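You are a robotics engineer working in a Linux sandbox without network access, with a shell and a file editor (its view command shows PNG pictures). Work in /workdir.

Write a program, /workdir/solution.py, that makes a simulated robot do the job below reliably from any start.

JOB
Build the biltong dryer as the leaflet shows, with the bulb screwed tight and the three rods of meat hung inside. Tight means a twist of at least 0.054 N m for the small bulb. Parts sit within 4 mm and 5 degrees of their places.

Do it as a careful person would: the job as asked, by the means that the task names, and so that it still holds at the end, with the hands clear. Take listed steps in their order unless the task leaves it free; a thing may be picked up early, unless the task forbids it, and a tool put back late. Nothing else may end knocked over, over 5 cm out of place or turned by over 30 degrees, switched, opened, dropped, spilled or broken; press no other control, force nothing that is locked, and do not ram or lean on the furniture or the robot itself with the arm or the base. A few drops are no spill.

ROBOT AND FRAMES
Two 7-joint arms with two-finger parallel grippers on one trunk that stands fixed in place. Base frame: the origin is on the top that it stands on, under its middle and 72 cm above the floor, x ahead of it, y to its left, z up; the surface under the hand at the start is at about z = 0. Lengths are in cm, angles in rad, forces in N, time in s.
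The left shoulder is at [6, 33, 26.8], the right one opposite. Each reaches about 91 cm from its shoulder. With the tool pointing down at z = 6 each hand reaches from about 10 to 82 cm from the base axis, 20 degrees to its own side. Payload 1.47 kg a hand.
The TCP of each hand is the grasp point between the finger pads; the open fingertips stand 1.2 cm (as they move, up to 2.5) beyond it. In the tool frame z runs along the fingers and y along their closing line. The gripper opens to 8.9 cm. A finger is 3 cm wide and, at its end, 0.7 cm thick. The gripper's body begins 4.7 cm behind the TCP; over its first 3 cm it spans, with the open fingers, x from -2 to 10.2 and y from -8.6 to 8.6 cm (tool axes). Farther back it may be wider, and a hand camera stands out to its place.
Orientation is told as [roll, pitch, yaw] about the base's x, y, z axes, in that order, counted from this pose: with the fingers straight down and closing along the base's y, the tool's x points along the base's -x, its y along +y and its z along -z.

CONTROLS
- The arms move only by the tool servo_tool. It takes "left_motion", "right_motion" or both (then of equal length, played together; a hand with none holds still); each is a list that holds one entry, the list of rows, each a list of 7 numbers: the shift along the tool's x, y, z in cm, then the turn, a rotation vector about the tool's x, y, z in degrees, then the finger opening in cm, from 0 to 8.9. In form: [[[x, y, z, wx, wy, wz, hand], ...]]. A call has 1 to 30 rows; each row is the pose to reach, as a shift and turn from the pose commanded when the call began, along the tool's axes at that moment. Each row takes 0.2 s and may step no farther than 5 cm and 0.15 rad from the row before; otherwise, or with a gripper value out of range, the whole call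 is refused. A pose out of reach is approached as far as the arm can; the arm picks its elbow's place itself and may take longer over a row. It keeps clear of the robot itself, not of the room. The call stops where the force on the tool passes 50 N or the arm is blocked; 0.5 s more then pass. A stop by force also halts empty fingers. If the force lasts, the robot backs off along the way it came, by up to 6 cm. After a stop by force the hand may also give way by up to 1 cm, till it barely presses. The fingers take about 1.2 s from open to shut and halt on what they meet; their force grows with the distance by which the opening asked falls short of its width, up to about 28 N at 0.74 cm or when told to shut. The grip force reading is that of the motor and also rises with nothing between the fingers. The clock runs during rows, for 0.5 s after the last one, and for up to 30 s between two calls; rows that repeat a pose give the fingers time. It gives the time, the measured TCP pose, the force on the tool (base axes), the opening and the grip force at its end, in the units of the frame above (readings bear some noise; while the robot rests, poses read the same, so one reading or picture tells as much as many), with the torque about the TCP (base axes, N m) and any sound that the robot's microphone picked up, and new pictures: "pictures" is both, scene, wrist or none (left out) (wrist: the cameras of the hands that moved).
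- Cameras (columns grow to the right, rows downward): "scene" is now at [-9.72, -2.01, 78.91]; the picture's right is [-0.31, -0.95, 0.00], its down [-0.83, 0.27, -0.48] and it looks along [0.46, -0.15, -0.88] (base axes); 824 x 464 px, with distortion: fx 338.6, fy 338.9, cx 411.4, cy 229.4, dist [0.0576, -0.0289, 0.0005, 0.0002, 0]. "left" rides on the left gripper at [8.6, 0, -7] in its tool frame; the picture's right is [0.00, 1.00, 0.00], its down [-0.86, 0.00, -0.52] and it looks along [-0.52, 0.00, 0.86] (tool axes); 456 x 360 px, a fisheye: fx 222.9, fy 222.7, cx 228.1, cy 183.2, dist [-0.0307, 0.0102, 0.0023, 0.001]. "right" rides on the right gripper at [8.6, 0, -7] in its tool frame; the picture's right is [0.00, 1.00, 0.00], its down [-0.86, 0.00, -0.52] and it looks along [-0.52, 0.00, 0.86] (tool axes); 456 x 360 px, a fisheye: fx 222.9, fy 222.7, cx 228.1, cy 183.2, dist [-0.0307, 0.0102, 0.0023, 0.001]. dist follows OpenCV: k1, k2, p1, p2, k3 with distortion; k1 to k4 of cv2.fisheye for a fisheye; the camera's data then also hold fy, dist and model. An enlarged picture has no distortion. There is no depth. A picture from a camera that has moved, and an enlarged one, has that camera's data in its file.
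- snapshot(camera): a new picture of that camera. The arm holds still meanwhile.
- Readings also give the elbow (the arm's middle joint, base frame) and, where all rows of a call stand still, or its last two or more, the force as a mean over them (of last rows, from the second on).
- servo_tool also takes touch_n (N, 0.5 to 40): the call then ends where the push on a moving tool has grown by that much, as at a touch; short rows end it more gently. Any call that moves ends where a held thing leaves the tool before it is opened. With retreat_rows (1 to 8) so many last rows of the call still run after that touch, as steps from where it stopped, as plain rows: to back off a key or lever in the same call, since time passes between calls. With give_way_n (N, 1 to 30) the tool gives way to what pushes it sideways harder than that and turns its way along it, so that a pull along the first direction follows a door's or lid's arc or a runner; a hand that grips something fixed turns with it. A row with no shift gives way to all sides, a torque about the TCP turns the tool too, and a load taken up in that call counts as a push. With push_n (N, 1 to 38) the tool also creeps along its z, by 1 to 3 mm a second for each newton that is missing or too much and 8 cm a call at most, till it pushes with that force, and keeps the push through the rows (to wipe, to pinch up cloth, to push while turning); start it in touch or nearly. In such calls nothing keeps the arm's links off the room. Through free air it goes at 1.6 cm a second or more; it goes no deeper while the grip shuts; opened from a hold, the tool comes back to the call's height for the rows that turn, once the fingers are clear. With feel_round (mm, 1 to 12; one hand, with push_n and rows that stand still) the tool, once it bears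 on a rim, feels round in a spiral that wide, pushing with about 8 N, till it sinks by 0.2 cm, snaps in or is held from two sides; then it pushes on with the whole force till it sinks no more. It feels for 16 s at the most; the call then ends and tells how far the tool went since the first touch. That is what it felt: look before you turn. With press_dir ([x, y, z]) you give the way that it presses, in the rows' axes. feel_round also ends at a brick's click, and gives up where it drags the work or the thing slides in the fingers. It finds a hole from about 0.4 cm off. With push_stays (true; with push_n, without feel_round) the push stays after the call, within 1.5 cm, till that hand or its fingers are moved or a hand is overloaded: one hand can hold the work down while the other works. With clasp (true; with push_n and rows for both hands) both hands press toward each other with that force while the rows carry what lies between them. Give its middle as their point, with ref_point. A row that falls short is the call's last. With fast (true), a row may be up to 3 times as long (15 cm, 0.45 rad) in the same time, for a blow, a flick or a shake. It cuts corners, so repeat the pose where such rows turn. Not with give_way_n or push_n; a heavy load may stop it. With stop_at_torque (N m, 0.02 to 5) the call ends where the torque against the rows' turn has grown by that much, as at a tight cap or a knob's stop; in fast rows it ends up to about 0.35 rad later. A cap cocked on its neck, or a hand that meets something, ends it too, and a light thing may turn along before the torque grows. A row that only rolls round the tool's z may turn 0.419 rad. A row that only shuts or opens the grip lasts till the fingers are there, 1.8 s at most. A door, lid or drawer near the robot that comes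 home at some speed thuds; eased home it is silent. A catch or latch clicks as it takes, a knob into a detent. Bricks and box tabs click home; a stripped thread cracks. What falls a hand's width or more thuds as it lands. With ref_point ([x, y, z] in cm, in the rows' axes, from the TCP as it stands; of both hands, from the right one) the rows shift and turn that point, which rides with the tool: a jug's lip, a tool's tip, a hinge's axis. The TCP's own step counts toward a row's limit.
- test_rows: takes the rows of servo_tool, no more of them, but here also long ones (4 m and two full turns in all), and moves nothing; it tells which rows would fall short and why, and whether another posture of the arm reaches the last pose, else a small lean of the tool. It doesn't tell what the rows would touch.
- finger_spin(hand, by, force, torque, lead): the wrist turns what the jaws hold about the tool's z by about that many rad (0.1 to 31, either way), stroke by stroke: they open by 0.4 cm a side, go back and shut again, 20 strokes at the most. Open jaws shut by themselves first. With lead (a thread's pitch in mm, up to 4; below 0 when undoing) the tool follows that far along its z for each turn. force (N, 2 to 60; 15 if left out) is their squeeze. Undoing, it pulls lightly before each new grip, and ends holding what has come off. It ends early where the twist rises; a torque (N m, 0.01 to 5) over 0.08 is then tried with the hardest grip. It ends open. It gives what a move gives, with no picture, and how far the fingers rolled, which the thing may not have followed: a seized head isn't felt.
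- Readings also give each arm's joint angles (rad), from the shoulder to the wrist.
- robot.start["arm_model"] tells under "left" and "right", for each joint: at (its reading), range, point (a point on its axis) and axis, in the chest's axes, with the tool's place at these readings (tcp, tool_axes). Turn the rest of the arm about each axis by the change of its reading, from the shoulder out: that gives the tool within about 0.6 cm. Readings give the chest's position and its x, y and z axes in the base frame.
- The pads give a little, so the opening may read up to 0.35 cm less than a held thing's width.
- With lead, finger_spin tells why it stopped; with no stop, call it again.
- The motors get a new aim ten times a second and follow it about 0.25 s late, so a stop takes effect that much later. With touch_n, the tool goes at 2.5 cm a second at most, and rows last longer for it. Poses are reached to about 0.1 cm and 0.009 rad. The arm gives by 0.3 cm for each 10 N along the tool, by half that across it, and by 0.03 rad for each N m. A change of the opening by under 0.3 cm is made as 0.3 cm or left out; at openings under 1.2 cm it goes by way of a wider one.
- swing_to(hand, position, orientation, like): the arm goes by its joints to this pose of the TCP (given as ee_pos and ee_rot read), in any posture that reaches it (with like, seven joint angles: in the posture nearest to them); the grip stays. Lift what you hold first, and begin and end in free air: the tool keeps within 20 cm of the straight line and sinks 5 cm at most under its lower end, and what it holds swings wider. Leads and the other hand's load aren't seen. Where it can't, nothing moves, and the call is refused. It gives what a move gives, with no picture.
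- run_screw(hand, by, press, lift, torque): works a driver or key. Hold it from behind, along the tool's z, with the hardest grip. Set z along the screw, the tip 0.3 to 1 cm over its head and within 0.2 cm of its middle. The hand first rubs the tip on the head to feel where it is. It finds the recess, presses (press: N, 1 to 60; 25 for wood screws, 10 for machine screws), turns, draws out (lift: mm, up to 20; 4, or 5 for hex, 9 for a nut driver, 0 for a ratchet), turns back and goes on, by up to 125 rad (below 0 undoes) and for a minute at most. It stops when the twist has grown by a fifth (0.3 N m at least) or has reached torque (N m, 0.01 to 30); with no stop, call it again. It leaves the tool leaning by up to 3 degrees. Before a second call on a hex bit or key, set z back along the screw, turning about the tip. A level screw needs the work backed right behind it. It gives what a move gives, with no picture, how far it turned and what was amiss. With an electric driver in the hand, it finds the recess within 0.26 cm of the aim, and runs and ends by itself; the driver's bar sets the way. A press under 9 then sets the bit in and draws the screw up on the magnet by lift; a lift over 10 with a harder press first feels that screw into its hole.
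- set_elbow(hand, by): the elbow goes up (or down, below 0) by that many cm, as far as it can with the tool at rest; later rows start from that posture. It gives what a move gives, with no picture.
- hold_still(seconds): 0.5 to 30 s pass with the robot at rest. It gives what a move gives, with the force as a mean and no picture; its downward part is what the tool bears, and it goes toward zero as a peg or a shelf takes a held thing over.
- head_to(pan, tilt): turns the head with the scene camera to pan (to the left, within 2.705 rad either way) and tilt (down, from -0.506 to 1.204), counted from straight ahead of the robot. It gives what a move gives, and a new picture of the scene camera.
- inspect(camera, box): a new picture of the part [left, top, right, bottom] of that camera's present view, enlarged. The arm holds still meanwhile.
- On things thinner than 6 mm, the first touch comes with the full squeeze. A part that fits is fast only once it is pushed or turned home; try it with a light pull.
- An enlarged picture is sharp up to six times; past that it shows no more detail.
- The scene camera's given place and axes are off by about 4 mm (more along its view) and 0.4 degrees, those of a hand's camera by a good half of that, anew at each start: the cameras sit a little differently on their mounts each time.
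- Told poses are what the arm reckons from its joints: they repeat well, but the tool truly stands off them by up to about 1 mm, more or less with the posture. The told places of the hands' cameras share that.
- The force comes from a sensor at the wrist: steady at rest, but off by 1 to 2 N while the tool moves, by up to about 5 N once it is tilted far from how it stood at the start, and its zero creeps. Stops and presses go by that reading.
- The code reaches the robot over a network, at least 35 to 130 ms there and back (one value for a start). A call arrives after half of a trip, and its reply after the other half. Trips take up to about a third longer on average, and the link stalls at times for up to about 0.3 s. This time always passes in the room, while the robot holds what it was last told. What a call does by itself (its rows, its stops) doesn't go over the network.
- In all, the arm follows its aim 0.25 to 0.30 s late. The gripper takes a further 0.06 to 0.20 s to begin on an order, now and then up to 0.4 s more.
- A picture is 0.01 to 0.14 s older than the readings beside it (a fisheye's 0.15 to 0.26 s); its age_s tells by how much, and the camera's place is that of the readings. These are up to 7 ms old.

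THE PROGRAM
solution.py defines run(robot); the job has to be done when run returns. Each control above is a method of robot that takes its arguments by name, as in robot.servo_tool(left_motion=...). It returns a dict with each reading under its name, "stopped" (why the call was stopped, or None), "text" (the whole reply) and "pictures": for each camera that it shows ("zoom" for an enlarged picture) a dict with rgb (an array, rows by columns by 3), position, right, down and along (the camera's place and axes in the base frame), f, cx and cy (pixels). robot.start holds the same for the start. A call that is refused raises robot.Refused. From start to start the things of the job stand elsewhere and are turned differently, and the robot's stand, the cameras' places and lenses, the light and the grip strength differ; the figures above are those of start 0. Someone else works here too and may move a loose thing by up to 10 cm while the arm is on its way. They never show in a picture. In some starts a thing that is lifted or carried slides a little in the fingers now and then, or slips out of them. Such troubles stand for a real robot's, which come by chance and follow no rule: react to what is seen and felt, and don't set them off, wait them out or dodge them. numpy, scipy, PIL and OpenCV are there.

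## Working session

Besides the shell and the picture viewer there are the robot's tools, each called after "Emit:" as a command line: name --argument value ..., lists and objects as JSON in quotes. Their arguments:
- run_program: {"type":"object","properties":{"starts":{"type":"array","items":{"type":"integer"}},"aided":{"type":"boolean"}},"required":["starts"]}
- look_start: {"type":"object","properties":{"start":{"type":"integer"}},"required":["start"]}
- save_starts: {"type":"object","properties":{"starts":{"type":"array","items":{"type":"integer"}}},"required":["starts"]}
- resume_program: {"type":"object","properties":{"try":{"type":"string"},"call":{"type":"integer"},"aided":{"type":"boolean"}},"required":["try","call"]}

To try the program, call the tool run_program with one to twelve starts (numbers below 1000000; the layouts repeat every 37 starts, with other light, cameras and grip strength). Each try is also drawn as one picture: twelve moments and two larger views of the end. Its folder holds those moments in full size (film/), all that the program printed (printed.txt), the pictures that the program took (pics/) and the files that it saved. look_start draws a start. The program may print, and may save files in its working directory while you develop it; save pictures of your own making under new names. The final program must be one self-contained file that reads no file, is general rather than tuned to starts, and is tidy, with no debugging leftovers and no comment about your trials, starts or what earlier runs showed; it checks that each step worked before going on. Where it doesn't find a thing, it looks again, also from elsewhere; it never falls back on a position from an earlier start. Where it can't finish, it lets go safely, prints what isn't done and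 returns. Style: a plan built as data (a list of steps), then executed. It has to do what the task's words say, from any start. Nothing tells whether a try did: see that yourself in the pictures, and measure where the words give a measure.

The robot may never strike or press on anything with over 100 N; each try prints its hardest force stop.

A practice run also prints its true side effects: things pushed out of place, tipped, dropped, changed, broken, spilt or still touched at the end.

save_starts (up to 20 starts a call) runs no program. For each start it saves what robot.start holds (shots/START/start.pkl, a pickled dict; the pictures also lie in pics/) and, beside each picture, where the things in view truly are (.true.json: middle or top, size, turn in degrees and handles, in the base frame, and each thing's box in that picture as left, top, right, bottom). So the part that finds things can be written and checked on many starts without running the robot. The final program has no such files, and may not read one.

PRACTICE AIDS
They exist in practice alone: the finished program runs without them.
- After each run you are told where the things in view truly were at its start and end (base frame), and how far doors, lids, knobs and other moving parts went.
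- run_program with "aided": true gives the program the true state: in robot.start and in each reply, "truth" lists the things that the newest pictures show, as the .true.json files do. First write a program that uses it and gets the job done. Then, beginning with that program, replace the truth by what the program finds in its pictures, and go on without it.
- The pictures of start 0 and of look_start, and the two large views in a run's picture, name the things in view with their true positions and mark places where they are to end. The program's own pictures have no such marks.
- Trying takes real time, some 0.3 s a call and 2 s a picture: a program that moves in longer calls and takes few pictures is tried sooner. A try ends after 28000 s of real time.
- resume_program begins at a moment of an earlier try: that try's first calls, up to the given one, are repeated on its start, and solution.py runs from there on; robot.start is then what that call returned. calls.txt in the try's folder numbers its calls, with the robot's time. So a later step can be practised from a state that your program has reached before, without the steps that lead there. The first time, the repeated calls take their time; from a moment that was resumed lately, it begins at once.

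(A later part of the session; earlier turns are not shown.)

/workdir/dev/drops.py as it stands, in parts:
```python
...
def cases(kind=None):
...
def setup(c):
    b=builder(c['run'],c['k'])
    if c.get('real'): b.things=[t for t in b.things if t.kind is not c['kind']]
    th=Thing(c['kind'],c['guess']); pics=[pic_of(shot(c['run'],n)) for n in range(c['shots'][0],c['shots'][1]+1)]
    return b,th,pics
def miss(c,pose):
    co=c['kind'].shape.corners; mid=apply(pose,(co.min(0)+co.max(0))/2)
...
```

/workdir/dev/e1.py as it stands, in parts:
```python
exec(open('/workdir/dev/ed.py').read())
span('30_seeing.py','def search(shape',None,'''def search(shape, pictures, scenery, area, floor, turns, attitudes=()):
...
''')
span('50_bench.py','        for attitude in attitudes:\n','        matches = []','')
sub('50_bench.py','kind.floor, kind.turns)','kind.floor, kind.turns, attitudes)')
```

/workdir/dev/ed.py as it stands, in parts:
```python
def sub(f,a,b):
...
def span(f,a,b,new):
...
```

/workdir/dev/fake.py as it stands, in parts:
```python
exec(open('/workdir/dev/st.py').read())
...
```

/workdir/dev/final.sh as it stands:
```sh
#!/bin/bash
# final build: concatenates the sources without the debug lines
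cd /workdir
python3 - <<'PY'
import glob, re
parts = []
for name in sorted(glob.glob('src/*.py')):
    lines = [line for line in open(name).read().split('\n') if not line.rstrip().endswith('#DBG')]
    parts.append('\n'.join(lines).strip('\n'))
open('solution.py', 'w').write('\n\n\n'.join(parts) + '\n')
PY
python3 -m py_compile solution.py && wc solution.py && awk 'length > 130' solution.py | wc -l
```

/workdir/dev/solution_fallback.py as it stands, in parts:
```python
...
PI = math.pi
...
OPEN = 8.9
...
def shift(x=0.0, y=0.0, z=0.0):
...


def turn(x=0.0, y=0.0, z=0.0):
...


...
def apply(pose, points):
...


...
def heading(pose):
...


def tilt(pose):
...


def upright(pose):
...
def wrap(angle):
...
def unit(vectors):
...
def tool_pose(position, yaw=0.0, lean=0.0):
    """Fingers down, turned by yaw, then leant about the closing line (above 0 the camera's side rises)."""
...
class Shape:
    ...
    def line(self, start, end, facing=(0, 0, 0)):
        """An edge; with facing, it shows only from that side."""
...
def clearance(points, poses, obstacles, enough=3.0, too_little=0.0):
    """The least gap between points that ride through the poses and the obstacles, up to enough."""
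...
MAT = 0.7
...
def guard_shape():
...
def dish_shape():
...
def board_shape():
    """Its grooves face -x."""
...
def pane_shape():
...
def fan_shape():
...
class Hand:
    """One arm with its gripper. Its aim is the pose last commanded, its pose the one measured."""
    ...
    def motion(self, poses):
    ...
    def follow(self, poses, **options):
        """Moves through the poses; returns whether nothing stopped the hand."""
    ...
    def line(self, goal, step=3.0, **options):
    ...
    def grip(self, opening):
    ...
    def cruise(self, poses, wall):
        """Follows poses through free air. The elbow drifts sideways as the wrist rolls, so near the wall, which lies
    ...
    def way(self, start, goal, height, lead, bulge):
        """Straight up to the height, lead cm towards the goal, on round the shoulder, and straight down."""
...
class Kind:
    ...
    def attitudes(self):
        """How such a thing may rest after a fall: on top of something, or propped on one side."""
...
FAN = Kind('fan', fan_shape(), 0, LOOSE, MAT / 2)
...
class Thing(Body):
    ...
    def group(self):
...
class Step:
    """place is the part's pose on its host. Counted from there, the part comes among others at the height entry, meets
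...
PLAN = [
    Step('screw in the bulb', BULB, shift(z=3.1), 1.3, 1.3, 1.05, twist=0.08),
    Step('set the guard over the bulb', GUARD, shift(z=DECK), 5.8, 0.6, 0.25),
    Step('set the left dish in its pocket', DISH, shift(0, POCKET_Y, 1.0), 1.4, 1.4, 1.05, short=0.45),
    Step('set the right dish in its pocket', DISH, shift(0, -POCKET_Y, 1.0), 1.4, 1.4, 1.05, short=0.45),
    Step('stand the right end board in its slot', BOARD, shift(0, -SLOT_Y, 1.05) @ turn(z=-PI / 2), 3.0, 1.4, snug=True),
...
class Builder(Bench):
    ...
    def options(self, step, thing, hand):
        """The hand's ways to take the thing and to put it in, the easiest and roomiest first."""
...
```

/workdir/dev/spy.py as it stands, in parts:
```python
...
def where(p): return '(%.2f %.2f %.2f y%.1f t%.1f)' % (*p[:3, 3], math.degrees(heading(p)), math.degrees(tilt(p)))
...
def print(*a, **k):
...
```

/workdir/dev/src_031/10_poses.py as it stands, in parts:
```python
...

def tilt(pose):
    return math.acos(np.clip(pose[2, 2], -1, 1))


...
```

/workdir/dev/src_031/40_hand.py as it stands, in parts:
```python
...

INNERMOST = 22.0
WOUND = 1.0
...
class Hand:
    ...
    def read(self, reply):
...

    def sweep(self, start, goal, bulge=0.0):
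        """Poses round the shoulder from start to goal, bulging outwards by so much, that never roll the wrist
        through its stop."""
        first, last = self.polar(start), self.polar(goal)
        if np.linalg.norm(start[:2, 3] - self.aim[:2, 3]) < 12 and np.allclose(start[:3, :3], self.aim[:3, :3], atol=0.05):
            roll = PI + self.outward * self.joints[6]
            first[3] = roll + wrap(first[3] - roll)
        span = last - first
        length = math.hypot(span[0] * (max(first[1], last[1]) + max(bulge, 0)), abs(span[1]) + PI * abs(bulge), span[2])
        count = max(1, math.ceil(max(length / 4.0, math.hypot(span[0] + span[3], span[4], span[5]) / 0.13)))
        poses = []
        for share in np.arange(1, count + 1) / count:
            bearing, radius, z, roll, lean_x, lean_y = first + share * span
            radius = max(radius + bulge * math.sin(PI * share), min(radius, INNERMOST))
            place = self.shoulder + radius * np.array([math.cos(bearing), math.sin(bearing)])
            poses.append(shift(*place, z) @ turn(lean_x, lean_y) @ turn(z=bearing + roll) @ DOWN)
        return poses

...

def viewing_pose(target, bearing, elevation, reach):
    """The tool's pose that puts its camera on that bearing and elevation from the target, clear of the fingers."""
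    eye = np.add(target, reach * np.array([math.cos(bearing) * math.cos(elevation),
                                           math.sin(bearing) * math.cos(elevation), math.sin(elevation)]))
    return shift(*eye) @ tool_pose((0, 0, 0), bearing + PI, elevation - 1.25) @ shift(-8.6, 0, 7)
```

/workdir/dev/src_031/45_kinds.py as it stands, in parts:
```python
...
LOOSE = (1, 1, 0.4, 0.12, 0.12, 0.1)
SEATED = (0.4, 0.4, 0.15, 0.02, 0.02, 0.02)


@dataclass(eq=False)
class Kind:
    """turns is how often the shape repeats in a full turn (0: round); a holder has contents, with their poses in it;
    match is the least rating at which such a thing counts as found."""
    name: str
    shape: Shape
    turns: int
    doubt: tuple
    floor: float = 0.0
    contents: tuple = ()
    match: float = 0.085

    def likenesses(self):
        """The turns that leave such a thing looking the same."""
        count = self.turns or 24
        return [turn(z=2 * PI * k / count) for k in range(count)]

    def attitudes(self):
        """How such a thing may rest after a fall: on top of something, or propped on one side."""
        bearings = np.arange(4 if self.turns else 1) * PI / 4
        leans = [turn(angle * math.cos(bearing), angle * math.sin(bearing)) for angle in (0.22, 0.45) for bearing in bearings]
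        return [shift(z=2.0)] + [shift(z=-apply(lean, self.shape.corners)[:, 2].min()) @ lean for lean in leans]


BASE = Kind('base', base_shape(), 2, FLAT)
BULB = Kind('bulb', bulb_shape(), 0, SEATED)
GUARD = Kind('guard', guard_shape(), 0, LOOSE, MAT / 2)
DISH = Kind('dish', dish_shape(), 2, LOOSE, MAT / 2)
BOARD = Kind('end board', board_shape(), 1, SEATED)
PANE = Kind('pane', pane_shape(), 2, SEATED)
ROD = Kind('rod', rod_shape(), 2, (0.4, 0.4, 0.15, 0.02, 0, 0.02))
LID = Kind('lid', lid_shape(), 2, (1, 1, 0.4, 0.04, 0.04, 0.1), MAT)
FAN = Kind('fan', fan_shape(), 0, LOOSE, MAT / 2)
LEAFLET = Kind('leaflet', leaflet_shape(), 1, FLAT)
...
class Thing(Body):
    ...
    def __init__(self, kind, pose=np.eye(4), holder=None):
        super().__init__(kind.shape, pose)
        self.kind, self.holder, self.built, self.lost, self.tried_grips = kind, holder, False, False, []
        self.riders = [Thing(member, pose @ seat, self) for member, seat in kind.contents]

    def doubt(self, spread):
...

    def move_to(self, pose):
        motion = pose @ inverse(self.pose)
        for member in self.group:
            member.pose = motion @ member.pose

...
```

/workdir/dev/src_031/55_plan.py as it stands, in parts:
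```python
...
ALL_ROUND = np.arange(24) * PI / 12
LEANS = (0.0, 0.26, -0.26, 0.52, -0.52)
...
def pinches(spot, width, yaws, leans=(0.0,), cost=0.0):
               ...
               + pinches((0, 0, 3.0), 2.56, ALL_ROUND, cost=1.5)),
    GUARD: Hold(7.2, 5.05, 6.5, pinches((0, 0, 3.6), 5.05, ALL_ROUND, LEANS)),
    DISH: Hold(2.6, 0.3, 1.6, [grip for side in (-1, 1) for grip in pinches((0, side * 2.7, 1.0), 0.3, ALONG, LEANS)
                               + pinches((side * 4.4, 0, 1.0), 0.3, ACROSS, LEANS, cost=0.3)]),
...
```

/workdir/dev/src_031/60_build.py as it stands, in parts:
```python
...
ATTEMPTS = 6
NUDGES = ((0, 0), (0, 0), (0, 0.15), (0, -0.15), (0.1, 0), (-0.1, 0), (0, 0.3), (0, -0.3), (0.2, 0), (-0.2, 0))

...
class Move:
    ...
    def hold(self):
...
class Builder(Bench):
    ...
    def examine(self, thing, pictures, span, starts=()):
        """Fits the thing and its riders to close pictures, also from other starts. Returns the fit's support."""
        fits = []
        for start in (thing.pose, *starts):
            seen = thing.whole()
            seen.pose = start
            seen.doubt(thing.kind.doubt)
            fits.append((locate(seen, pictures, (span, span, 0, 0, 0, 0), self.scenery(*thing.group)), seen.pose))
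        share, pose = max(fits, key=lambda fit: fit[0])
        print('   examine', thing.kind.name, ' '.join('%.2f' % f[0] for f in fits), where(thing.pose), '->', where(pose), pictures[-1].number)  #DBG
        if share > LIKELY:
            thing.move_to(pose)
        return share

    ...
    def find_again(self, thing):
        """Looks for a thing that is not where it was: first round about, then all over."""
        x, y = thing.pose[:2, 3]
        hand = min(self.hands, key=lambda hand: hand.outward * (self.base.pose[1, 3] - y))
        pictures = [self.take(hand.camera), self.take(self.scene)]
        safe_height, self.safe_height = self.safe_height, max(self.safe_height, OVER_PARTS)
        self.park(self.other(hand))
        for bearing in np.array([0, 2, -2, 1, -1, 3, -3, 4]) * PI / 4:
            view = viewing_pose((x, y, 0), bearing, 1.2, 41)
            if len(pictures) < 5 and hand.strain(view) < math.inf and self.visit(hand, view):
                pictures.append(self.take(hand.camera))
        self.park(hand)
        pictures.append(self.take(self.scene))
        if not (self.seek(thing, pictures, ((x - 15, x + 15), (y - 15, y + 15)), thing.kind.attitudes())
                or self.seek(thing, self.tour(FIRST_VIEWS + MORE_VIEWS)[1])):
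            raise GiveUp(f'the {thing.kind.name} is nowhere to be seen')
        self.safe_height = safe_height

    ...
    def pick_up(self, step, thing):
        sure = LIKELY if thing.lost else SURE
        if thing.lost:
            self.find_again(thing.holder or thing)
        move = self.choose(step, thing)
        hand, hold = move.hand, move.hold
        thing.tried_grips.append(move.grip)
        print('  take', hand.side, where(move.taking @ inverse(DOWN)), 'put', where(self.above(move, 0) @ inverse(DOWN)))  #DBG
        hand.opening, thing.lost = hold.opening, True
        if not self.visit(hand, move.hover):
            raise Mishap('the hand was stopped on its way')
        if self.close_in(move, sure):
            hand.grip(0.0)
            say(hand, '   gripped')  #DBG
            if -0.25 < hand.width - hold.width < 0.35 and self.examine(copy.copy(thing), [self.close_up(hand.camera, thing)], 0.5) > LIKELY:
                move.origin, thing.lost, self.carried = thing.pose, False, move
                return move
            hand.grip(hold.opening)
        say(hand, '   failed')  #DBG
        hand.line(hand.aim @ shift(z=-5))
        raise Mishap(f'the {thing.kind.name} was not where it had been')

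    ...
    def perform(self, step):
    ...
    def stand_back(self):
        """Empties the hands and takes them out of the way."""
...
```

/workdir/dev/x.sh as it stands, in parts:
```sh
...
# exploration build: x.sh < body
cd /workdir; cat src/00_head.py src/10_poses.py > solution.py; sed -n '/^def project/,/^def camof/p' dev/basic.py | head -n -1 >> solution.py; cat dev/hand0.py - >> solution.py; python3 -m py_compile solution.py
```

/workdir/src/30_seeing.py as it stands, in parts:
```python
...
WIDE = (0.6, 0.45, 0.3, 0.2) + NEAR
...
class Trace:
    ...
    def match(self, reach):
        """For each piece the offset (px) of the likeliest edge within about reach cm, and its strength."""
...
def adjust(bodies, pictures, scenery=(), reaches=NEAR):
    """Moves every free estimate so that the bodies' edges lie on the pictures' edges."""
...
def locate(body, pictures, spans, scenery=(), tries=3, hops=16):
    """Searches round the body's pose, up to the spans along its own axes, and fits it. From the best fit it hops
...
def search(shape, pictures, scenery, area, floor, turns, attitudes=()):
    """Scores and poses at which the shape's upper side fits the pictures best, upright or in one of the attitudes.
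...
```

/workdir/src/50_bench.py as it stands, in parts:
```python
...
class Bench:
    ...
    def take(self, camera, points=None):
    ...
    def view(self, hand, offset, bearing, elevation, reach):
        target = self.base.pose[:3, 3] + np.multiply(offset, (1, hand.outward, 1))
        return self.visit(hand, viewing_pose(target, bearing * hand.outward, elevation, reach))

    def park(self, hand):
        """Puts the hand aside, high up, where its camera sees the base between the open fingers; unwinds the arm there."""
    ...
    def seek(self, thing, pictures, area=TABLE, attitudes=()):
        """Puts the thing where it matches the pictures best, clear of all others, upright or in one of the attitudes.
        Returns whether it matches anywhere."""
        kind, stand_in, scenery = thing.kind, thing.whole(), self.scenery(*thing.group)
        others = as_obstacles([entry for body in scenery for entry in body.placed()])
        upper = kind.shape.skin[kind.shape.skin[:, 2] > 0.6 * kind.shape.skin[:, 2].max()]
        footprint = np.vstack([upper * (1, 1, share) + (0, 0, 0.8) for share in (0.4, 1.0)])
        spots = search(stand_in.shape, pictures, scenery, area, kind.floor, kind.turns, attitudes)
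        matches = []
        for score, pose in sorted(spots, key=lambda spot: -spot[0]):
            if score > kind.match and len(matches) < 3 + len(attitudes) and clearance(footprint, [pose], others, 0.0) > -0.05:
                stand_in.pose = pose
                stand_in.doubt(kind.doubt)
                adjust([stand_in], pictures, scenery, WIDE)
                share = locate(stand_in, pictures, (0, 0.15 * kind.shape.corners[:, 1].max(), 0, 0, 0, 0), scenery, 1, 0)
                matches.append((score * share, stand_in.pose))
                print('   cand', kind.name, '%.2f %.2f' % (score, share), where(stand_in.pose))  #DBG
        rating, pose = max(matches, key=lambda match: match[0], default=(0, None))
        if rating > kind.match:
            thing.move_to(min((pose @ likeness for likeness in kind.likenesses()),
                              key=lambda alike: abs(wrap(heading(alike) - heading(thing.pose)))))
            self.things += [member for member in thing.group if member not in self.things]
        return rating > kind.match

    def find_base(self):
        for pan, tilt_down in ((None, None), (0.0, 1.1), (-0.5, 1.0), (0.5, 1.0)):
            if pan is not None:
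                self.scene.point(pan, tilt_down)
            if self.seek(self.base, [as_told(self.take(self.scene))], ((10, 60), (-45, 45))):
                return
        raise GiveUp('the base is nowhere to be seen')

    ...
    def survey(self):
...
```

```bash
cd /workdir; cat > dev/e2.py <<'EOF'
exec(open('/workdir/dev/ed.py').read())
# A: views keep away from the shoulder
span('40_hand.py','\n\ndef viewing_pose',None,'')
sub('40_hand.py','''    def sweep(self, start, goal, bulge=0.0):''','''    def viewpoint(self, target, bearing, elevation, reach):
        """The pose that puts the camera on that bearing and elevation from the target, clear of the fingers, but so far
        from the shoulder that the elbow does not stick out behind."""
        eye = np.add(target, reach * np.array([math.cos(bearing) * math.cos(elevation),
                                               math.sin(bearing) * math.cos(elevation), math.sin(elevation)]))
        pose = shift(*eye) @ tool_pose((0, 0, 0), bearing + PI, elevation - 1.25) @ shift(-8.6, 0, 7)
        outwards = pose[:2, 3] - self.shoulder
        return shift(*unit(outwards) * max(0.0, INNERMOST_VIEW - np.linalg.norm(outwards))) @ pose

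    def sweep(self, start, goal, bulge=0.0):''')
sub('40_hand.py','INNERMOST = 22.0','INNERMOST, INNERMOST_VIEW = 22.0, 26.0')
sub('50_bench.py','viewing_pose(target','hand.viewpoint(target')
sub('60_build.py','viewing_pose((x, y, 0)','hand.viewpoint((x, y, 0)')
# B: fallen things
sub('45_kinds.py','''    match is the least rating at which such a thing counts as found."""''','''    match is the least rating at which such a thing counts as found; tipping is how far it may be tipped about its
    x and y and still be taken."""''')
sub('45_kinds.py','''    match: float = 0.085
''','''    match: float = 0.085
    tipping: tuple = (0.0, 0.0)
''')
span('45_kinds.py','''        """How such a thing may rest after a fall''','\n\nBASE = Kind','''        """How such a thing may rest after a fall: on top of something, or tipped."""
        about_x, about_y = (round(most / TIPPING_STEP) for most in self.tipping)
        poses = [shift(z=2.0)] * any(self.tipping)
        for i, j in itertools.product(range(-about_x, about_x + 1), range(-about_y * (self.turns == 1), about_y + 1)):
            if 0 < math.hypot(i, j) < max(about_x, about_y) + 0.5:
                lean = turn(i * TIPPING_STEP, j * TIPPING_STEP)
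                corners = apply(lean, self.shape.corners)
                poses.append(shift(*-corners[:, :2].mean(axis=0), -corners[:, 2].min()) @ lean)
        return poses
''')
sub('45_kinds.py','SEATED = (0.4, 0.4, 0.15, 0.02, 0.02, 0.02)\n','SEATED = (0.4, 0.4, 0.15, 0.02, 0.02, 0.02)\nTIPPING_STEP = 0.15\n')
sub('45_kinds.py',"guard_shape(), 0, LOOSE, MAT / 2)","guard_shape(), 0, LOOSE, MAT / 2, tipping=(0, 1.65))")
sub('45_kinds.py',"dish_shape(), 2, LOOSE, MAT / 2)","dish_shape(), 2, LOOSE, MAT / 2, tipping=(1.2, 1.2))")
sub('45_kinds.py',"board_shape(), 1, SEATED)","board_shape(), 1, SEATED, tipping=(0.3, 1.05))")
sub('45_kinds.py',"pane_shape(), 2, SEATED)","pane_shape(), 2, SEATED, tipping=(0.3, 1.05))")
sub('45_kinds.py',"0.04, 0.04, 0.1), MAT)","0.04, 0.04, 0.1), MAT, tipping=(0.9, 0.9))")
sub('45_kinds.py',"fan_shape(), 0, LOOSE, MAT / 2)","fan_shape(), 0, LOOSE, MAT / 2, tipping=(0, 1.05))")
sub('45_kinds.py','''    def move_to(self, pose):''','''    def suppose(self, pose):
        """Puts a stand-in at the pose, to be fitted from there."""
        self.pose = pose
        self.doubt(LOOSE if tilt(pose) > TIPPING_STEP / 2 else self.kind.doubt)

    def move_to(self, pose):''')
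sub('60_build.py','''            seen.pose = start
            seen.doubt(thing.kind.doubt)
''','''            seen.suppose(start)
''')
span('50_bench.py','        matches = []\n','    def find_base','''        spots = [(score, pose) for score, pose in spots if score > kind.match and clearance(footprint, [pose], others, 0.0) > -0.05]
        matches = []
        for score, pose in sorted(spots, key=lambda spot: -spot[0])[:3 + min(len(attitudes), 24)]:
            stand_in.suppose(pose)
            adjust([stand_in], pictures, scenery, WIDE)
            share = locate(stand_in, pictures, (0, 0.15 * kind.shape.corners[:, 1].max(), 0, 0, 0, 0), scenery, 1, 0)
            print('   cand', kind.name, '%.2f %.2f' % (score, share), where(stand_in.pose))  #DBG
            if score * share > kind.match and (share > 0.5 or tilt(stand_in.pose) < TIPPING_STEP):
                matches.append((score * share ** 2, stand_in.pose))
        if matches:
            pose = max(matches, key=lambda match: match[0])[1]
            thing.move_to(min((pose @ likeness for likeness in kind.likenesses()),
                              key=lambda alike: abs(wrap(heading(alike) - heading(thing.pose)))))
            self.things += [member for member in thing.group if member not in self.things]
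        return bool(matches)

''')
sub('60_build.py','NUDGES = ((0, 0), (0, 0), (0, 0.15), (0, -0.15), (0.1, 0), (-0.1, 0), (0, 0.3), (0, -0.3), (0.2, 0), (-0.2, 0))',
'''NUDGES = ((0, 0), (0, 0), (0, 0.15), (0, -0.15), (0.1, 0), (-0.1, 0), (0.12, 0.15), (-0.12, -0.15), (0.12, -0.15), (-0.12, 0.15),
          (0, 0.3), (0, -0.3), (0.22, 0), (-0.22, 0))''')
sub('55_plan.py','''pinches((0, 0, 3.6), 5.05, ALL_ROUND, LEANS)),''','''pinches((0, 0, 3.6), 5.05, ALL_ROUND, LEANS)
                + [(cost, grip @ shift(z=-0.8)) for cost, grip in pinches((0, 0, 2.2), 5.05, ALL_ROUND, (0.8, -0.8), 3.0)]),''')
EOF
python3 dev/e2.py; cat dev/t9.py; grep -h "cand" runs/031_start4/log.txt | head -30
```

```text
exec(open('/workdir/dev/eng.py').read())
S=shots(sys.argv[1]); sel=[int(a) for a in sys.argv[3:]]
ims=[]
for k in sel:
    s=S[k-1]; im=s['data']['rgb'][...,::-1].copy()
    im=cv2.resize(im,None,fx=600/im.shape[1],fy=600/im.shape[1],interpolation=cv2.INTER_CUBIC)
    cv2.putText(im,'%d %s %s'%(k,s['camera'],s['tag']),(4,14),0,.45,(0,255,255)); ims.append(im)
sheet(ims,int(sys.argv[2]))
   cand base 0.32 0.61 (31.96 -13.54 0.01 y-0.2 t0.0)
   cand rack 0.27 0.66 (38.55 23.05 0.05 y-0.2 t0.1)
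   cand rack 0.12 0.38 (43.14 23.09 0.06 y-0.6 t0.1)
   cand rack 0.11 0.36 (33.97 23.07 0.10 y-0.3 t0.1)
   cand rod stand 0.20 0.64 (46.44 -51.31 0.02 y0.8 t0.1)
   cand rod stand 0.14 0.54 (64.77 -51.07 0.04 y-179.2 t0.1)
   cand rod stand 0.10 0.45 (50.62 -51.26 0.03 y0.9 t0.2)
   cand leaflet 0.44 0.57 (54.64 -14.82 0.01 y-0.4 t0.1)
   cand leaflet 0.39 0.50 (54.71 -11.61 -0.03 y-0.1 t0.2)
   cand leaflet 0.28 0.28 (66.64 -12.20 0.00 y179.8 t0.0)
   cand lid 0.45 0.61 (34.25 -56.87 0.71 y104.0 t0.4)
   cand lid 0.19 0.28 (18.39 13.30 0.41 y30.1 t1.0)
   cand lid 0.16 0.33 (60.58 15.08 0.53 y91.3 t2.4)
   cand fan 0.27 0.62 (18.17 13.49 0.21 y0.0 t2.0)
   cand fan 0.13 0.32 (25.34 39.51 0.40 y0.0 t8.9)
   cand fan 0.12 0.32 (25.26 27.48 0.74 y0.0 t8.5)
   cand dish 0.31 0.63 (24.54 24.97 0.63 y62.8 t0.6)
   cand dish 0.31 0.61 (24.56 36.94 0.67 y53.0 t0.3)
   cand dish 0.11 0.30 (39.43 60.80 0.59 y89.7 t4.0)
   cand dish 0.31 0.61 (24.56 36.94 0.68 y53.0 t0.2)
   cand dish 0.11 0.30 (39.43 60.80 0.59 y89.7 t4.0)
   cand dish 0.10 0.33 (62.41 55.01 0.25 y88.9 t4.2)
   cand guard 0.21 0.70 (61.06 15.84 -0.06 y0.0 t0.4)
   cand guard 0.11 0.35 (64.84 55.71 0.32 y0.0 t3.1)
   cand guard 0.11 0.27 (38.04 55.40 0.04 y-0.0 t4.1)
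   cand lid 0.10 0.25 (30.70 -34.43 7.10 y-92.2 t24.8)
   cand lid 0.09 0.27 (32.93 -34.63 6.28 y-25.0 t25.2)
   cand lid 0.14 0.26 (30.30 23.66 0.00 y-0.3 t2.5)
   cand lid 0.12 0.19 (30.31 33.29 0.23 y-0.0 t2.1)
```

```bash
cd /workdir; python3 - <<'EOF'
import glob,re
n=0
for f in sorted(glob.glob('runs/0[23][1489]_start*/log.txt')):
    groups=[];last=None
    for l in open(f):
        m=re.match(r'\s+cand (.*?) (\S+) (\S+) \((.*) t(\S+)\)',l)
        if m:
            e=(m.group(1),float(m.group(2)),float(m.group(3)),m.group(4),float(m.group(5)))
            if last and last[0]==e[0] and e[1]<=last[1]: groups[-1].append(e)
            else: groups.append([e])
            last=e
        else: last=None
    for g in groups:
        n+=1
        a=max(g,key=lambda e:e[1]*e[2]); 
        if a[1]*a[2]<0.07: continue
        ok=[e for e in g if e[2]>0.5 or e[4]<8.6]
        b=max(ok,key=lambda e:e[1]*e[2]**2) if ok else None
        if a!=b and not (b and a[0]=='dish' and b[2]>.5): print(f.split('/')[1],a,b)
print(n)
EOF
cat > dev/t43.py <<'EOF'
exec(open('/workdir/dev/drops.py').read())
import time,builtins
quiet=lambda *a,**k:None
for name in sys.argv[1:]:
  for c in cases(name):
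    b,th,pics=setup(c); kind=c['kind']; t0=time.time(); x,y=c['guess'][:2,3]
    th.pose=upright(shift(z=-th.pose[2,3])@th.pose)
    print=quiet; ok=b.seek(th,pics,((x-18,x+18),(y-18,y+18)),kind.attitudes()); print=builtins.print
    step=[s for s in PLAN if s.kind is kind][-1]; n=[]
    if kind is FAN: step=Step('x', FAN, shift(z=16.95), 1.35, 1.35)
    if ok:
        for h in b.hands: b.park(h)
        n=[len(b.options(step,th,h)) for h in b.hands]
    print(c['run'],c['k'],name,[t['tilt'] for t in c['truth']],len(kind.attitudes()),'%.0fs'%(time.time()-t0),ok,'miss %.1f %.0f'%miss(c,th.pose),'options',n,flush=True)
EOF
(python3 dev/t43.py lid guard dish > /tmp/a.txt 2>&1 &  python3 dev/t43.py pane board fan > /tmp/b.txt 2>&1; wait; echo done > /tmp/c.txt) > /dev/null 2>&1 &
```

```text
021_start13 ('fan', 0.29, 0.5, '34.62 39.21 0.48 y0.0', 16.6) ('fan', 0.13, 0.34, '20.91 38.83 0.68 y0.0', 6.4)
021_start14 ('fan', 0.31, 0.46, '26.49 36.57 0.44 y0.0', 9.0) ('fan', 0.11, 0.28, '29.25 58.60 0.21 y-0.0', 4.3)
021_start8 ('fan', 0.34, 0.44, '25.67 18.04 0.58 y-0.0', 9.8) ('fan', 0.12, 0.3, '18.64 39.34 0.57 y0.0', 5.5)
021_start9 ('fan', 0.28, 0.49, '22.48 52.22 0.41 y-0.0', 10.1) ('fan', 0.11, 0.3, '35.11 53.09 0.89 y-0.0', 3.7)
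024_start24 ('fan', 0.34, 0.47, '25.69 25.77 0.43 y0.0', 9.3) ('fan', 0.11, 0.33, '26.31 35.13 0.32 y-0.0', 3.9)
024_start27 ('fan', 0.39, 0.42, '23.94 28.54 0.31 y-0.0', 9.8) ('fan', 0.12, 0.31, '20.54 49.86 0.48 y-0.0', 7.0)
024_start33 ('fan', 0.34, 0.43, '16.86 20.38 0.69 y-0.0', 13.1) ('fan', 0.13, 0.27, '17.34 45.82 0.87 y0.0', 6.7)
024_start35 ('fan', 0.37, 0.46, '17.38 8.61 0.46 y0.0', 10.3) ('fan', 0.12, 0.3, '21.66 32.58 0.36 y0.0', 5.7)
028_start27 ('fan', 0.41, 0.48, '23.77 28.35 0.50 y-0.0', 12.8) ('fan', 0.13, 0.38, '34.78 40.65 0.28 y0.0', 6.3)
028_start40 ('fan', 0.36, 0.46, '25.55 15.59 0.37 y-0.0', 9.9) ('fan', 0.11, 0.3, '24.68 25.58 0.14 y0.0', 3.9)
028_start46 ('fan', 0.29, 0.44, '22.67 52.24 0.33 y-0.0', 10.5) ('fan', 0.11, 0.3, '35.03 53.11 0.85 y0.0', 5.5)
029_start59 ('fan', 0.31, 0.47, '27.39 21.72 0.58 y0.0', 16.6) ('fan', 0.13, 0.28, '17.81 36.32 0.45 y-0.0', 8.5)
031_start24 ('fan', 0.35, 0.46, '25.69 25.79 0.33 y-0.0', 9.8) ('fan', 0.11, 0.31, '26.83 34.91 0.31 y0.0', 6.9)
031_start36 ('fan', 0.35, 0.45, '16.37 49.63 0.27 y0.0', 12.7) ('fan', 0.11, 0.31, '16.83 57.65 0.35 y-0.0', 2.5)
031_start9 ('leaflet', 0.43, 0.68, '56.15 1.26 -0.01 y2.8', 0.1) ('leaflet', 0.42, 0.69, '56.15 1.25 -0.01 y2.8', 0.1)
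582
```

```bash
sleep 420; cat /tmp/a.txt /tmp/b.txt; cat /tmp/c.txt
```

```text
032_start0 2 lid [47] 75 97s True miss 0.2 0 options [13, 5]
032_start1 2 lid [34] 75 103s True miss 0.1 0 options [4, 18]
032_start2 2 lid [36] 75 105s True miss 0.1 0 options [5, 75]
032_start3 2 lid [46] 75 101s True miss 0.1 0 options [15, 12]
032_start5 2 lid [0] 75 101s True miss 0.2 0 options [30, 88]
032_start8 2 lid [36] 75 101s True miss 0.0 0 options [0, 93]
031_start4 11 lid [40] 75 108s True miss 0.1 4 options [2, 95]
032_start0 3 guard [90] 12 19s False miss 22.9 90 options []
032_start1 3 guard [90] 12 17s False miss 36.3 90 options []
032_start10 0 guard [90] 12 26s True miss 0.2 1 options [0, 0]
032_start3 3 guard [90] 12 22s True miss 0.3 1 options [1, 1]
032_start7 0 guard [90] 12 27s True miss 0.2 2 options [1, 1]
032_start10 3 dish [55] 121 63s True miss 0.1 1 options [12, 20]
032_start10 4 dish [24, 55] 121 69s True miss 0.1 0 options [12, 18]
032_start7 3 dish [0] 121 62s True miss 0.3 4 options [25, 19]
032_start0 0 pane [31] 40 47s True miss 0.1 0 options [0, 0]
032_start0 1 pane [35, 90] 40 56s True miss 0.0 1 options [0, 0]
032_start1 0 pane [35] 40 49s True miss 0.1 1 options [0, 0]
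032_start1 1 pane [50, 47] 40 47s True miss 0.1 1 options [0, 0]
032_start2 0 pane [36] 40 47s True miss 0.2 1 options [0, 0]
032_start2 1 pane [40, 47] 40 54s True miss 0.3 1 options [1, 1]
032_start3 0 pane [27] 40 59s True miss 3.0 16 options [2, 2]
032_start3 1 pane [0] 40 49s True miss 0.2 0 options [2, 0]
032_start5 0 pane [47] 40 52s True miss 0.1 1 options [0, 0]
032_start5 1 pane [46, 44] 40 54s True miss 0.6 6 options [0, 0]
032_start8 0 pane [90] 40 51s False miss 8.1 90 options []
032_start8 1 pane [90, 18] 40 49s True miss 1.5 9 options [2, 2]
032_start10 1 board [90] 75 68s False miss 4.5 90 options []
032_start10 2 board [91, 93] 75 70s False miss 3.8 93 options []
032_start7 1 board [35] 75 66s False miss 14.0 35 options []
032_start7 2 board [43, 35] 75 65s False miss 8.7 35 options []
032_start1 4 fan [59, 59, 59] 8 8s False miss 22.0 59 options []
032_start10 5 fan [7] 8 17s False miss 11.9 7 options []
032_start2 4 fan [0] 8 9s False miss 14.3 0 options []
032_start3 4 fan [180] 8 14s False miss 19.1 180 options []
032_start5 3 fan [59] 8 15s True miss 0.3 3 options [2, 2]
032_start7 5 fan [168] 8 18s True miss 7.9 167 options [109, 101]
032_start8 3 fan [24] 8 15s False miss 21.2 24 options []
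031_start16 12 fan [180] 8 15s False miss 11.8 180 options []cat: /tmp/c.txt: No such file or directory
```

```bash
cd /workdir; cat /tmp/c.txt; tail -3 /tmp/a.txt; pgrep -fa t43
cat > dev/e3.py <<'EOF'
exec(open('/workdir/dev/ed.py').read())
sub('50_bench.py','(share > 0.5 or tilt(stand_in.pose) < TIPPING_STEP)','(share > 0.5 or not tipped(pose))')
sub('45_kinds.py','LOOSE if tilt(pose) > TIPPING_STEP / 2 else','LOOSE if tipped(pose) else')
sub('10_poses.py','''def tilt(pose):
    return math.acos(np.clip(pose[2, 2], -1, 1))
''','''def tilt(pose):  #DBG
    return math.acos(np.clip(pose[2, 2], -1, 1))  #DBG
def tipped(pose):
    return pose[2, 2] < math.cos(0.1)
''')
EOF
python3 dev/e3.py
cat > dev/t44.py <<'EOF'
exec(open('/workdir/dev/drops.py').read())
for c in cases(sys.argv[1]):
    if c['run']+':'+str(c['k']) not in sys.argv[2:]: continue
    b,th,pics=setup(c); kind=c['kind']; x,y=c['guess'][:2,3]
    print(c['run'],c['k'],[(t['centre'],t['tilt']) for t in c['truth']])
    th.pose=upright(shift(z=-th.pose[2,3])@th.pose)
    print(b.seek(th,pics,((x-18,x+18),(y-18,y+18)),kind.attitudes()), miss(c,th.pose))
EOF
python3 dev/t44.py fan 032_start2:4 032_start8:3 | cut -c1-100 & python3 dev/t44.py board 032_start7:1 > /tmp/d.txt; wait; head -20 /tmp/d.txt
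```

```text
done
032_start10 4 dish [24, 55] 121 69s True miss 0.1 0 options [12, 18]
032_start7 3 dish [0] 121 62s True miss 0.3 4 options [25, 19]
032_start7 4 dish [75, 0] 121 57s True miss 0.4 1 options [22, 15]
032_start2 4 [([7.7, 2.5, 1.5], 0)]
   cand fan 0.31 0.46 (7.62 2.47 0.69 y162.3 t10.2)
   cand fan 0.31 0.38 (9.00 2.92 0.67 y-138.2 t18.6)
   cand fan 0.28 0.48 (7.43 2.91 0.41 y0.0 t13.5)
True (np.float64(0.3974198650187007), 13.460049526761605)
032_start8 3 [([39.5, 9.8, 2.2], 24)]
   cand fan 0.19 0.45 (40.81 8.06 1.17 y147.3 t36.4)
   cand fan 0.18 0.40 (39.38 7.84 0.57 y111.3 t11.2)
   cand fan 0.18 0.44 (39.78 7.43 1.25 y119.1 t32.0)
   cand fan 0.18 0.38 (40.49 8.11 1.56 y139.3 t28.2)
   cand fan 0.18 0.41 (39.54 8.58 0.20 y0.0 t6.8)
   cand fan 0.17 0.43 (39.54 7.72 1.26 y153.2 t17.7)
   cand fan 0.17 0.42 (38.54 8.28 2.31 y-17.8 t2.0)
   cand fan 0.17 0.47 (40.53 7.42 2.77 y147.1 t50.1)
False (np.float64(21.216488410444633), 24.0)
032_start7 1 [([40.6, -4.6, 6.4], 35)]
   cand end board 0.26 0.33 (19.01 -11.08 0.68 y-0.1 t18.1)
   cand end board 0.25 0.32 (18.63 -8.59 0.25 y178.0 t59.6)
   cand end board 0.24 0.26 (17.77 -13.64 -0.09 y-0.1 t12.0)
   cand end board 0.23 0.25 (17.55 -15.05 0.21 y-0.0 t16.3)
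   cand end board 0.23 0.25 (17.97 -18.98 0.44 y0.1 t18.1)
   cand end board 0.23 0.20 (18.34 -9.81 0.06 y179.9 t14.4)
   cand end board 0.23 0.29 (19.33 -10.39 -0.14 y-1.3 t8.3)
   cand end board 0.23 0.38 (19.21 -9.39 -0.10 y179.2 t24.2)
   cand end board 0.23 0.25 (18.23 -9.54 0.03 y0.1 t13.8)
   cand end board 0.23 0.34 (18.41 -17.62 0.31 y-179.2 t59.2)
   cand end board 0.22 0.34 (19.47 -15.60 0.36 y-0.2 t16.6)
   cand end board 0.22 0.34 (19.22 -9.36 -0.23 y0.1 t24.5)
   cand end board 0.22 0.39 (18.58 -9.22 0.99 y-176.7 t58.4)
   cand end board 0.22 0.27 (29.85 3.85 1.93 y-156.5 t60.6)
   cand end board 0.22 0.37 (19.74 -15.78 -0.25 y176.2 t22.0)
   cand end board 0.22 0.31 (18.70 -18.49 0.39 y-0.1 t58.4)
   cand end board 0.21 0.30 (29.37 3.59 1.31 y-164.6 t61.1)
   cand end board 0.21 0.35 (19.61 -14.66 -0.04 y-1.7 t21.8)
   cand end board 0.21 0.30 (32.85 3.32 -0.09 y-177.4 t60.3)
```

```bash
cd /workdir; cat > dev/e4.py <<'EOF'
exec(open('/workdir/dev/ed.py').read())
span('50_bench.py','        spots = search(stand_in.shape','        if matches:','''        spots = sorted(search(stand_in.shape, pictures, scenery, area, kind.floor, kind.turns, attitudes), key=lambda spot: -spot[0])
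        matches = []
        # A tipped thing leans on others, and is so easily imagined that it has to fit better.
        for is_tipped, count, overlap, least, odds in ((False, 3, 0.05, 0.0, 1.0), (True, 24, 1.0, 0.5, 0.5)):
            possible = ((score, pose) for score, pose in spots if tipped(pose) == is_tipped and score > kind.match
                        and clearance(footprint, [pose], others, 0.0) > -overlap)
            for score, pose in itertools.islice(possible, count):
                stand_in.suppose(pose)
                adjust([stand_in], pictures, scenery, WIDE)
                share = locate(stand_in, pictures, (0, 0.15 * kind.shape.corners[:, 1].max(), 0, 0, 0, 0), scenery, 1, 0)
                print('   cand', kind.name, '%.2f %.2f' % (score, share), where(stand_in.pose))  #DBG
                if score * share > kind.match and share > least:
                    matches.append((odds * score * share ** 2, stand_in.pose))
''')
sub('60_build.py','((x - 15, x + 15), (y - 15, y + 15))','((x - 18, x + 18), (y - 18, y + 18))')
EOF
python3 dev/e4.py; python3 dev/t44.py board 032_start7:2 | sort -k5 -r | head -8 & python3 dev/t44.py board 032_start7:1 > /tmp/d.txt; wait; sort -k5 -r /tmp/d.txt | head -8; tail -1 /tmp/d.txt
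```

```text
032_start7 2 [([39.4, -5.4, 5.9], 43), ([43.7, 9.6, 9.5], 35)]
   cand end board 0.29 0.61 (34.44 -5.29 0.38 y-180.0 t42.4)
   cand end board 0.23 0.52 (33.59 -5.28 1.20 y-173.6 t45.4)
   cand end board 0.11 0.46 (34.11 -0.12 -0.04 y95.5 t0.6)
   cand end board 0.23 0.43 (19.36 -9.37 -0.42 y179.4 t24.3)
   cand end board 0.23 0.43 (19.19 -8.03 -0.27 y179.2 t55.8)
   cand end board 0.23 0.40 (33.66 -9.32 -0.11 y0.5 t56.7)
   cand end board 0.13 0.35 (28.67 -5.85 1.98 y-5.6 t0.9)
032_start7 1 [([40.6, -4.6, 6.4], 35)]
   cand end board 0.22 0.45 (34.38 -4.44 0.86 y178.9 t44.1)
   cand end board 0.22 0.39 (18.58 -9.22 0.99 y-176.7 t58.4)
   cand end board 0.23 0.38 (19.21 -9.39 -0.10 y179.2 t24.2)
   cand end board 0.22 0.37 (19.74 -15.78 -0.25 y176.2 t22.0)
   cand end board 0.21 0.35 (24.53 -4.41 1.59 y98.0 t60.9)
   cand end board 0.21 0.35 (19.61 -14.66 -0.04 y-1.7 t21.8)
   cand end board 0.21 0.34 (33.40 -16.86 1.24 y5.5 t61.5)
False (np.float64(13.958956277714204), 35.0)
```

```bash
cd /workdir; cat > dev/e5.py <<'EOF'
exec(open('/workdir/dev/ed.py').read())
sub('50_bench.py','(True, 24, 1.0, 0.5, 0.5)','(True, 24, 1.0, 0.42, 0.5)')
sub('45_kinds.py','''        self.kind, self.holder, self.built, self.lost, self.tried_grips = kind, holder, False, False, []
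''','''        self.kind, self.holder, self.tried_grips = kind, holder, []
        self.built = self.lost = self.handled = False
''')
sub('60_build.py','''        if not (self.seek(thing, pictures, ((x - 18, x + 18), (y - 18, y + 18)), thing.kind.attitudes())
''','''        attitudes = thing.kind.attitudes() if thing.handled else ()
        if not (self.seek(thing, pictures, ((x - 18, x + 18), (y - 18, y + 18)), attitudes)
''')
sub('60_build.py','''            hand.grip(0.0)
''','''            hand.grip(0.0)
            thing.handled = True
''')
sub('60_build.py','''        pictures = [self.take(hand.camera), self.take(self.scene)]
        safe_height''','''        pictures = [self.take(hand.camera), self.take(self.scene)]
        safe_height''')
EOF
python3 dev/e5.py
cat > dev/body_drop2.py <<'EOF'
class _Counter:
    def __init__(s, robot): s._r = robot; s.n = 0; s.start = robot.start; s.Refused = robot.Refused; s.truth = {}
    def __getattr__(s, k):
        f = getattr(s._r, k)
        def g(**kw):
            s.n += 1; r = f(**kw)
            if r.get('truth') and r.get('pictures'):
                T = r['truth']; s.last = T['things'] if isinstance(T, dict) else T
            return r
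        return g
def _dump(b, name):
    ids = {id(t): k for k, t in enumerate(b.things)}
    st = dict(things=[(t.kind.name, t.pose, t.built, ids.get(id(t.holder))) for t in b.things], wall=b.wall, calls=b.robot.n, start=b.robot.start, told=b.scene.told,
              mounts=[c.mount.pose for c in (b.scene, b.hands[0].camera, b.hands[1].camera)], hands=[(h.aim, h.opening, h.reply) for h in b.hands])
    _pickle.dump(st, open(name, 'wb'))
def run(robot):
    robot = _Counter(robot); b = Builder(robot); b.survey()
    seed = int(abs(robot.start['left_ee_pos'][0] * 100)); dice = np.random.default_rng(seed)
    script = [(1, 1), (2, 1), (3, 1), (4, 0), (5, 0), (11, 1), (12, 1)] if seed % 3 else [(2, 1), (4, 0), (5, 1), (6, 0), (7, 1), (11, 1), (12, 1)]
    armed = [False]; cruise = Hand.cruise; seek = b.seek
    def dropping(hand, way, wall):
        if not (armed[0] and b.carried and b.carried.hand is hand): return cruise(hand, way, wall)
        armed[0] = False; move = b.carried
        far = [np.linalg.norm(p[:2, 3] - way[0][:2, 3]) for p in way]
        at = next(i for i, d in enumerate(far) if d >= dice.uniform(0.15, 0.75) * far[-1])
        part = way[:at + 2]
        if len(part) > 30: hand.follow(part[:-30]); at -= len(part) - 30; part = part[-30:]
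        m = hand.motion(part)
        for r in m[hand.side + '_motion'][0][max(0, at - 1):]: r[6] = min(OPEN, move.hold.width + 1.5)
        hand.read(robot.servo_tool(**m)); hand.aim = hand.pose; hand.opening = min(OPEN, move.hold.width + 1.5)
        hand.line(shift(z=3) @ hand.aim); hand.grip(0.0); hand.line(shift(z=-1) @ hand.aim)
        return False
    def seeking(thing, *a):
        ok = seek(thing, *a)
        print('FOUND' if ok else 'NOT FOUND', thing.kind.name, where(thing.pose), [(t['centre'], t['tilt']) for t in robot.last if t['name'].endswith(thing.kind.name)], 'shot', len(_LOG), 'call', robot.n)
        return ok
    Hand.cruise = dropping; b.seek = seeking
    for k, drop in script:
        armed[0] = bool(drop); _dump(b, 'state_%02d.pkl' % k); print('== step', k, PLAN[k].name, 'calls', robot.n); _TAG[0] = str(k)
        try:
            b.perform(PLAN[k])
            if drop: print('RECOVERED', k)
        except GiveUp as e:
            print('GIVE UP', k, e); b.stand_back()
            if k in (4, 5, 11): return
            b.things = [t for t in b.things if t.built or t.kind is not PLAN[k].kind or not t.handled]; b.safe_height = 16.0
    b.stand_back()
EOF
dev/y.sh < dev/body_drop2.py
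```

```text
(no output)
```

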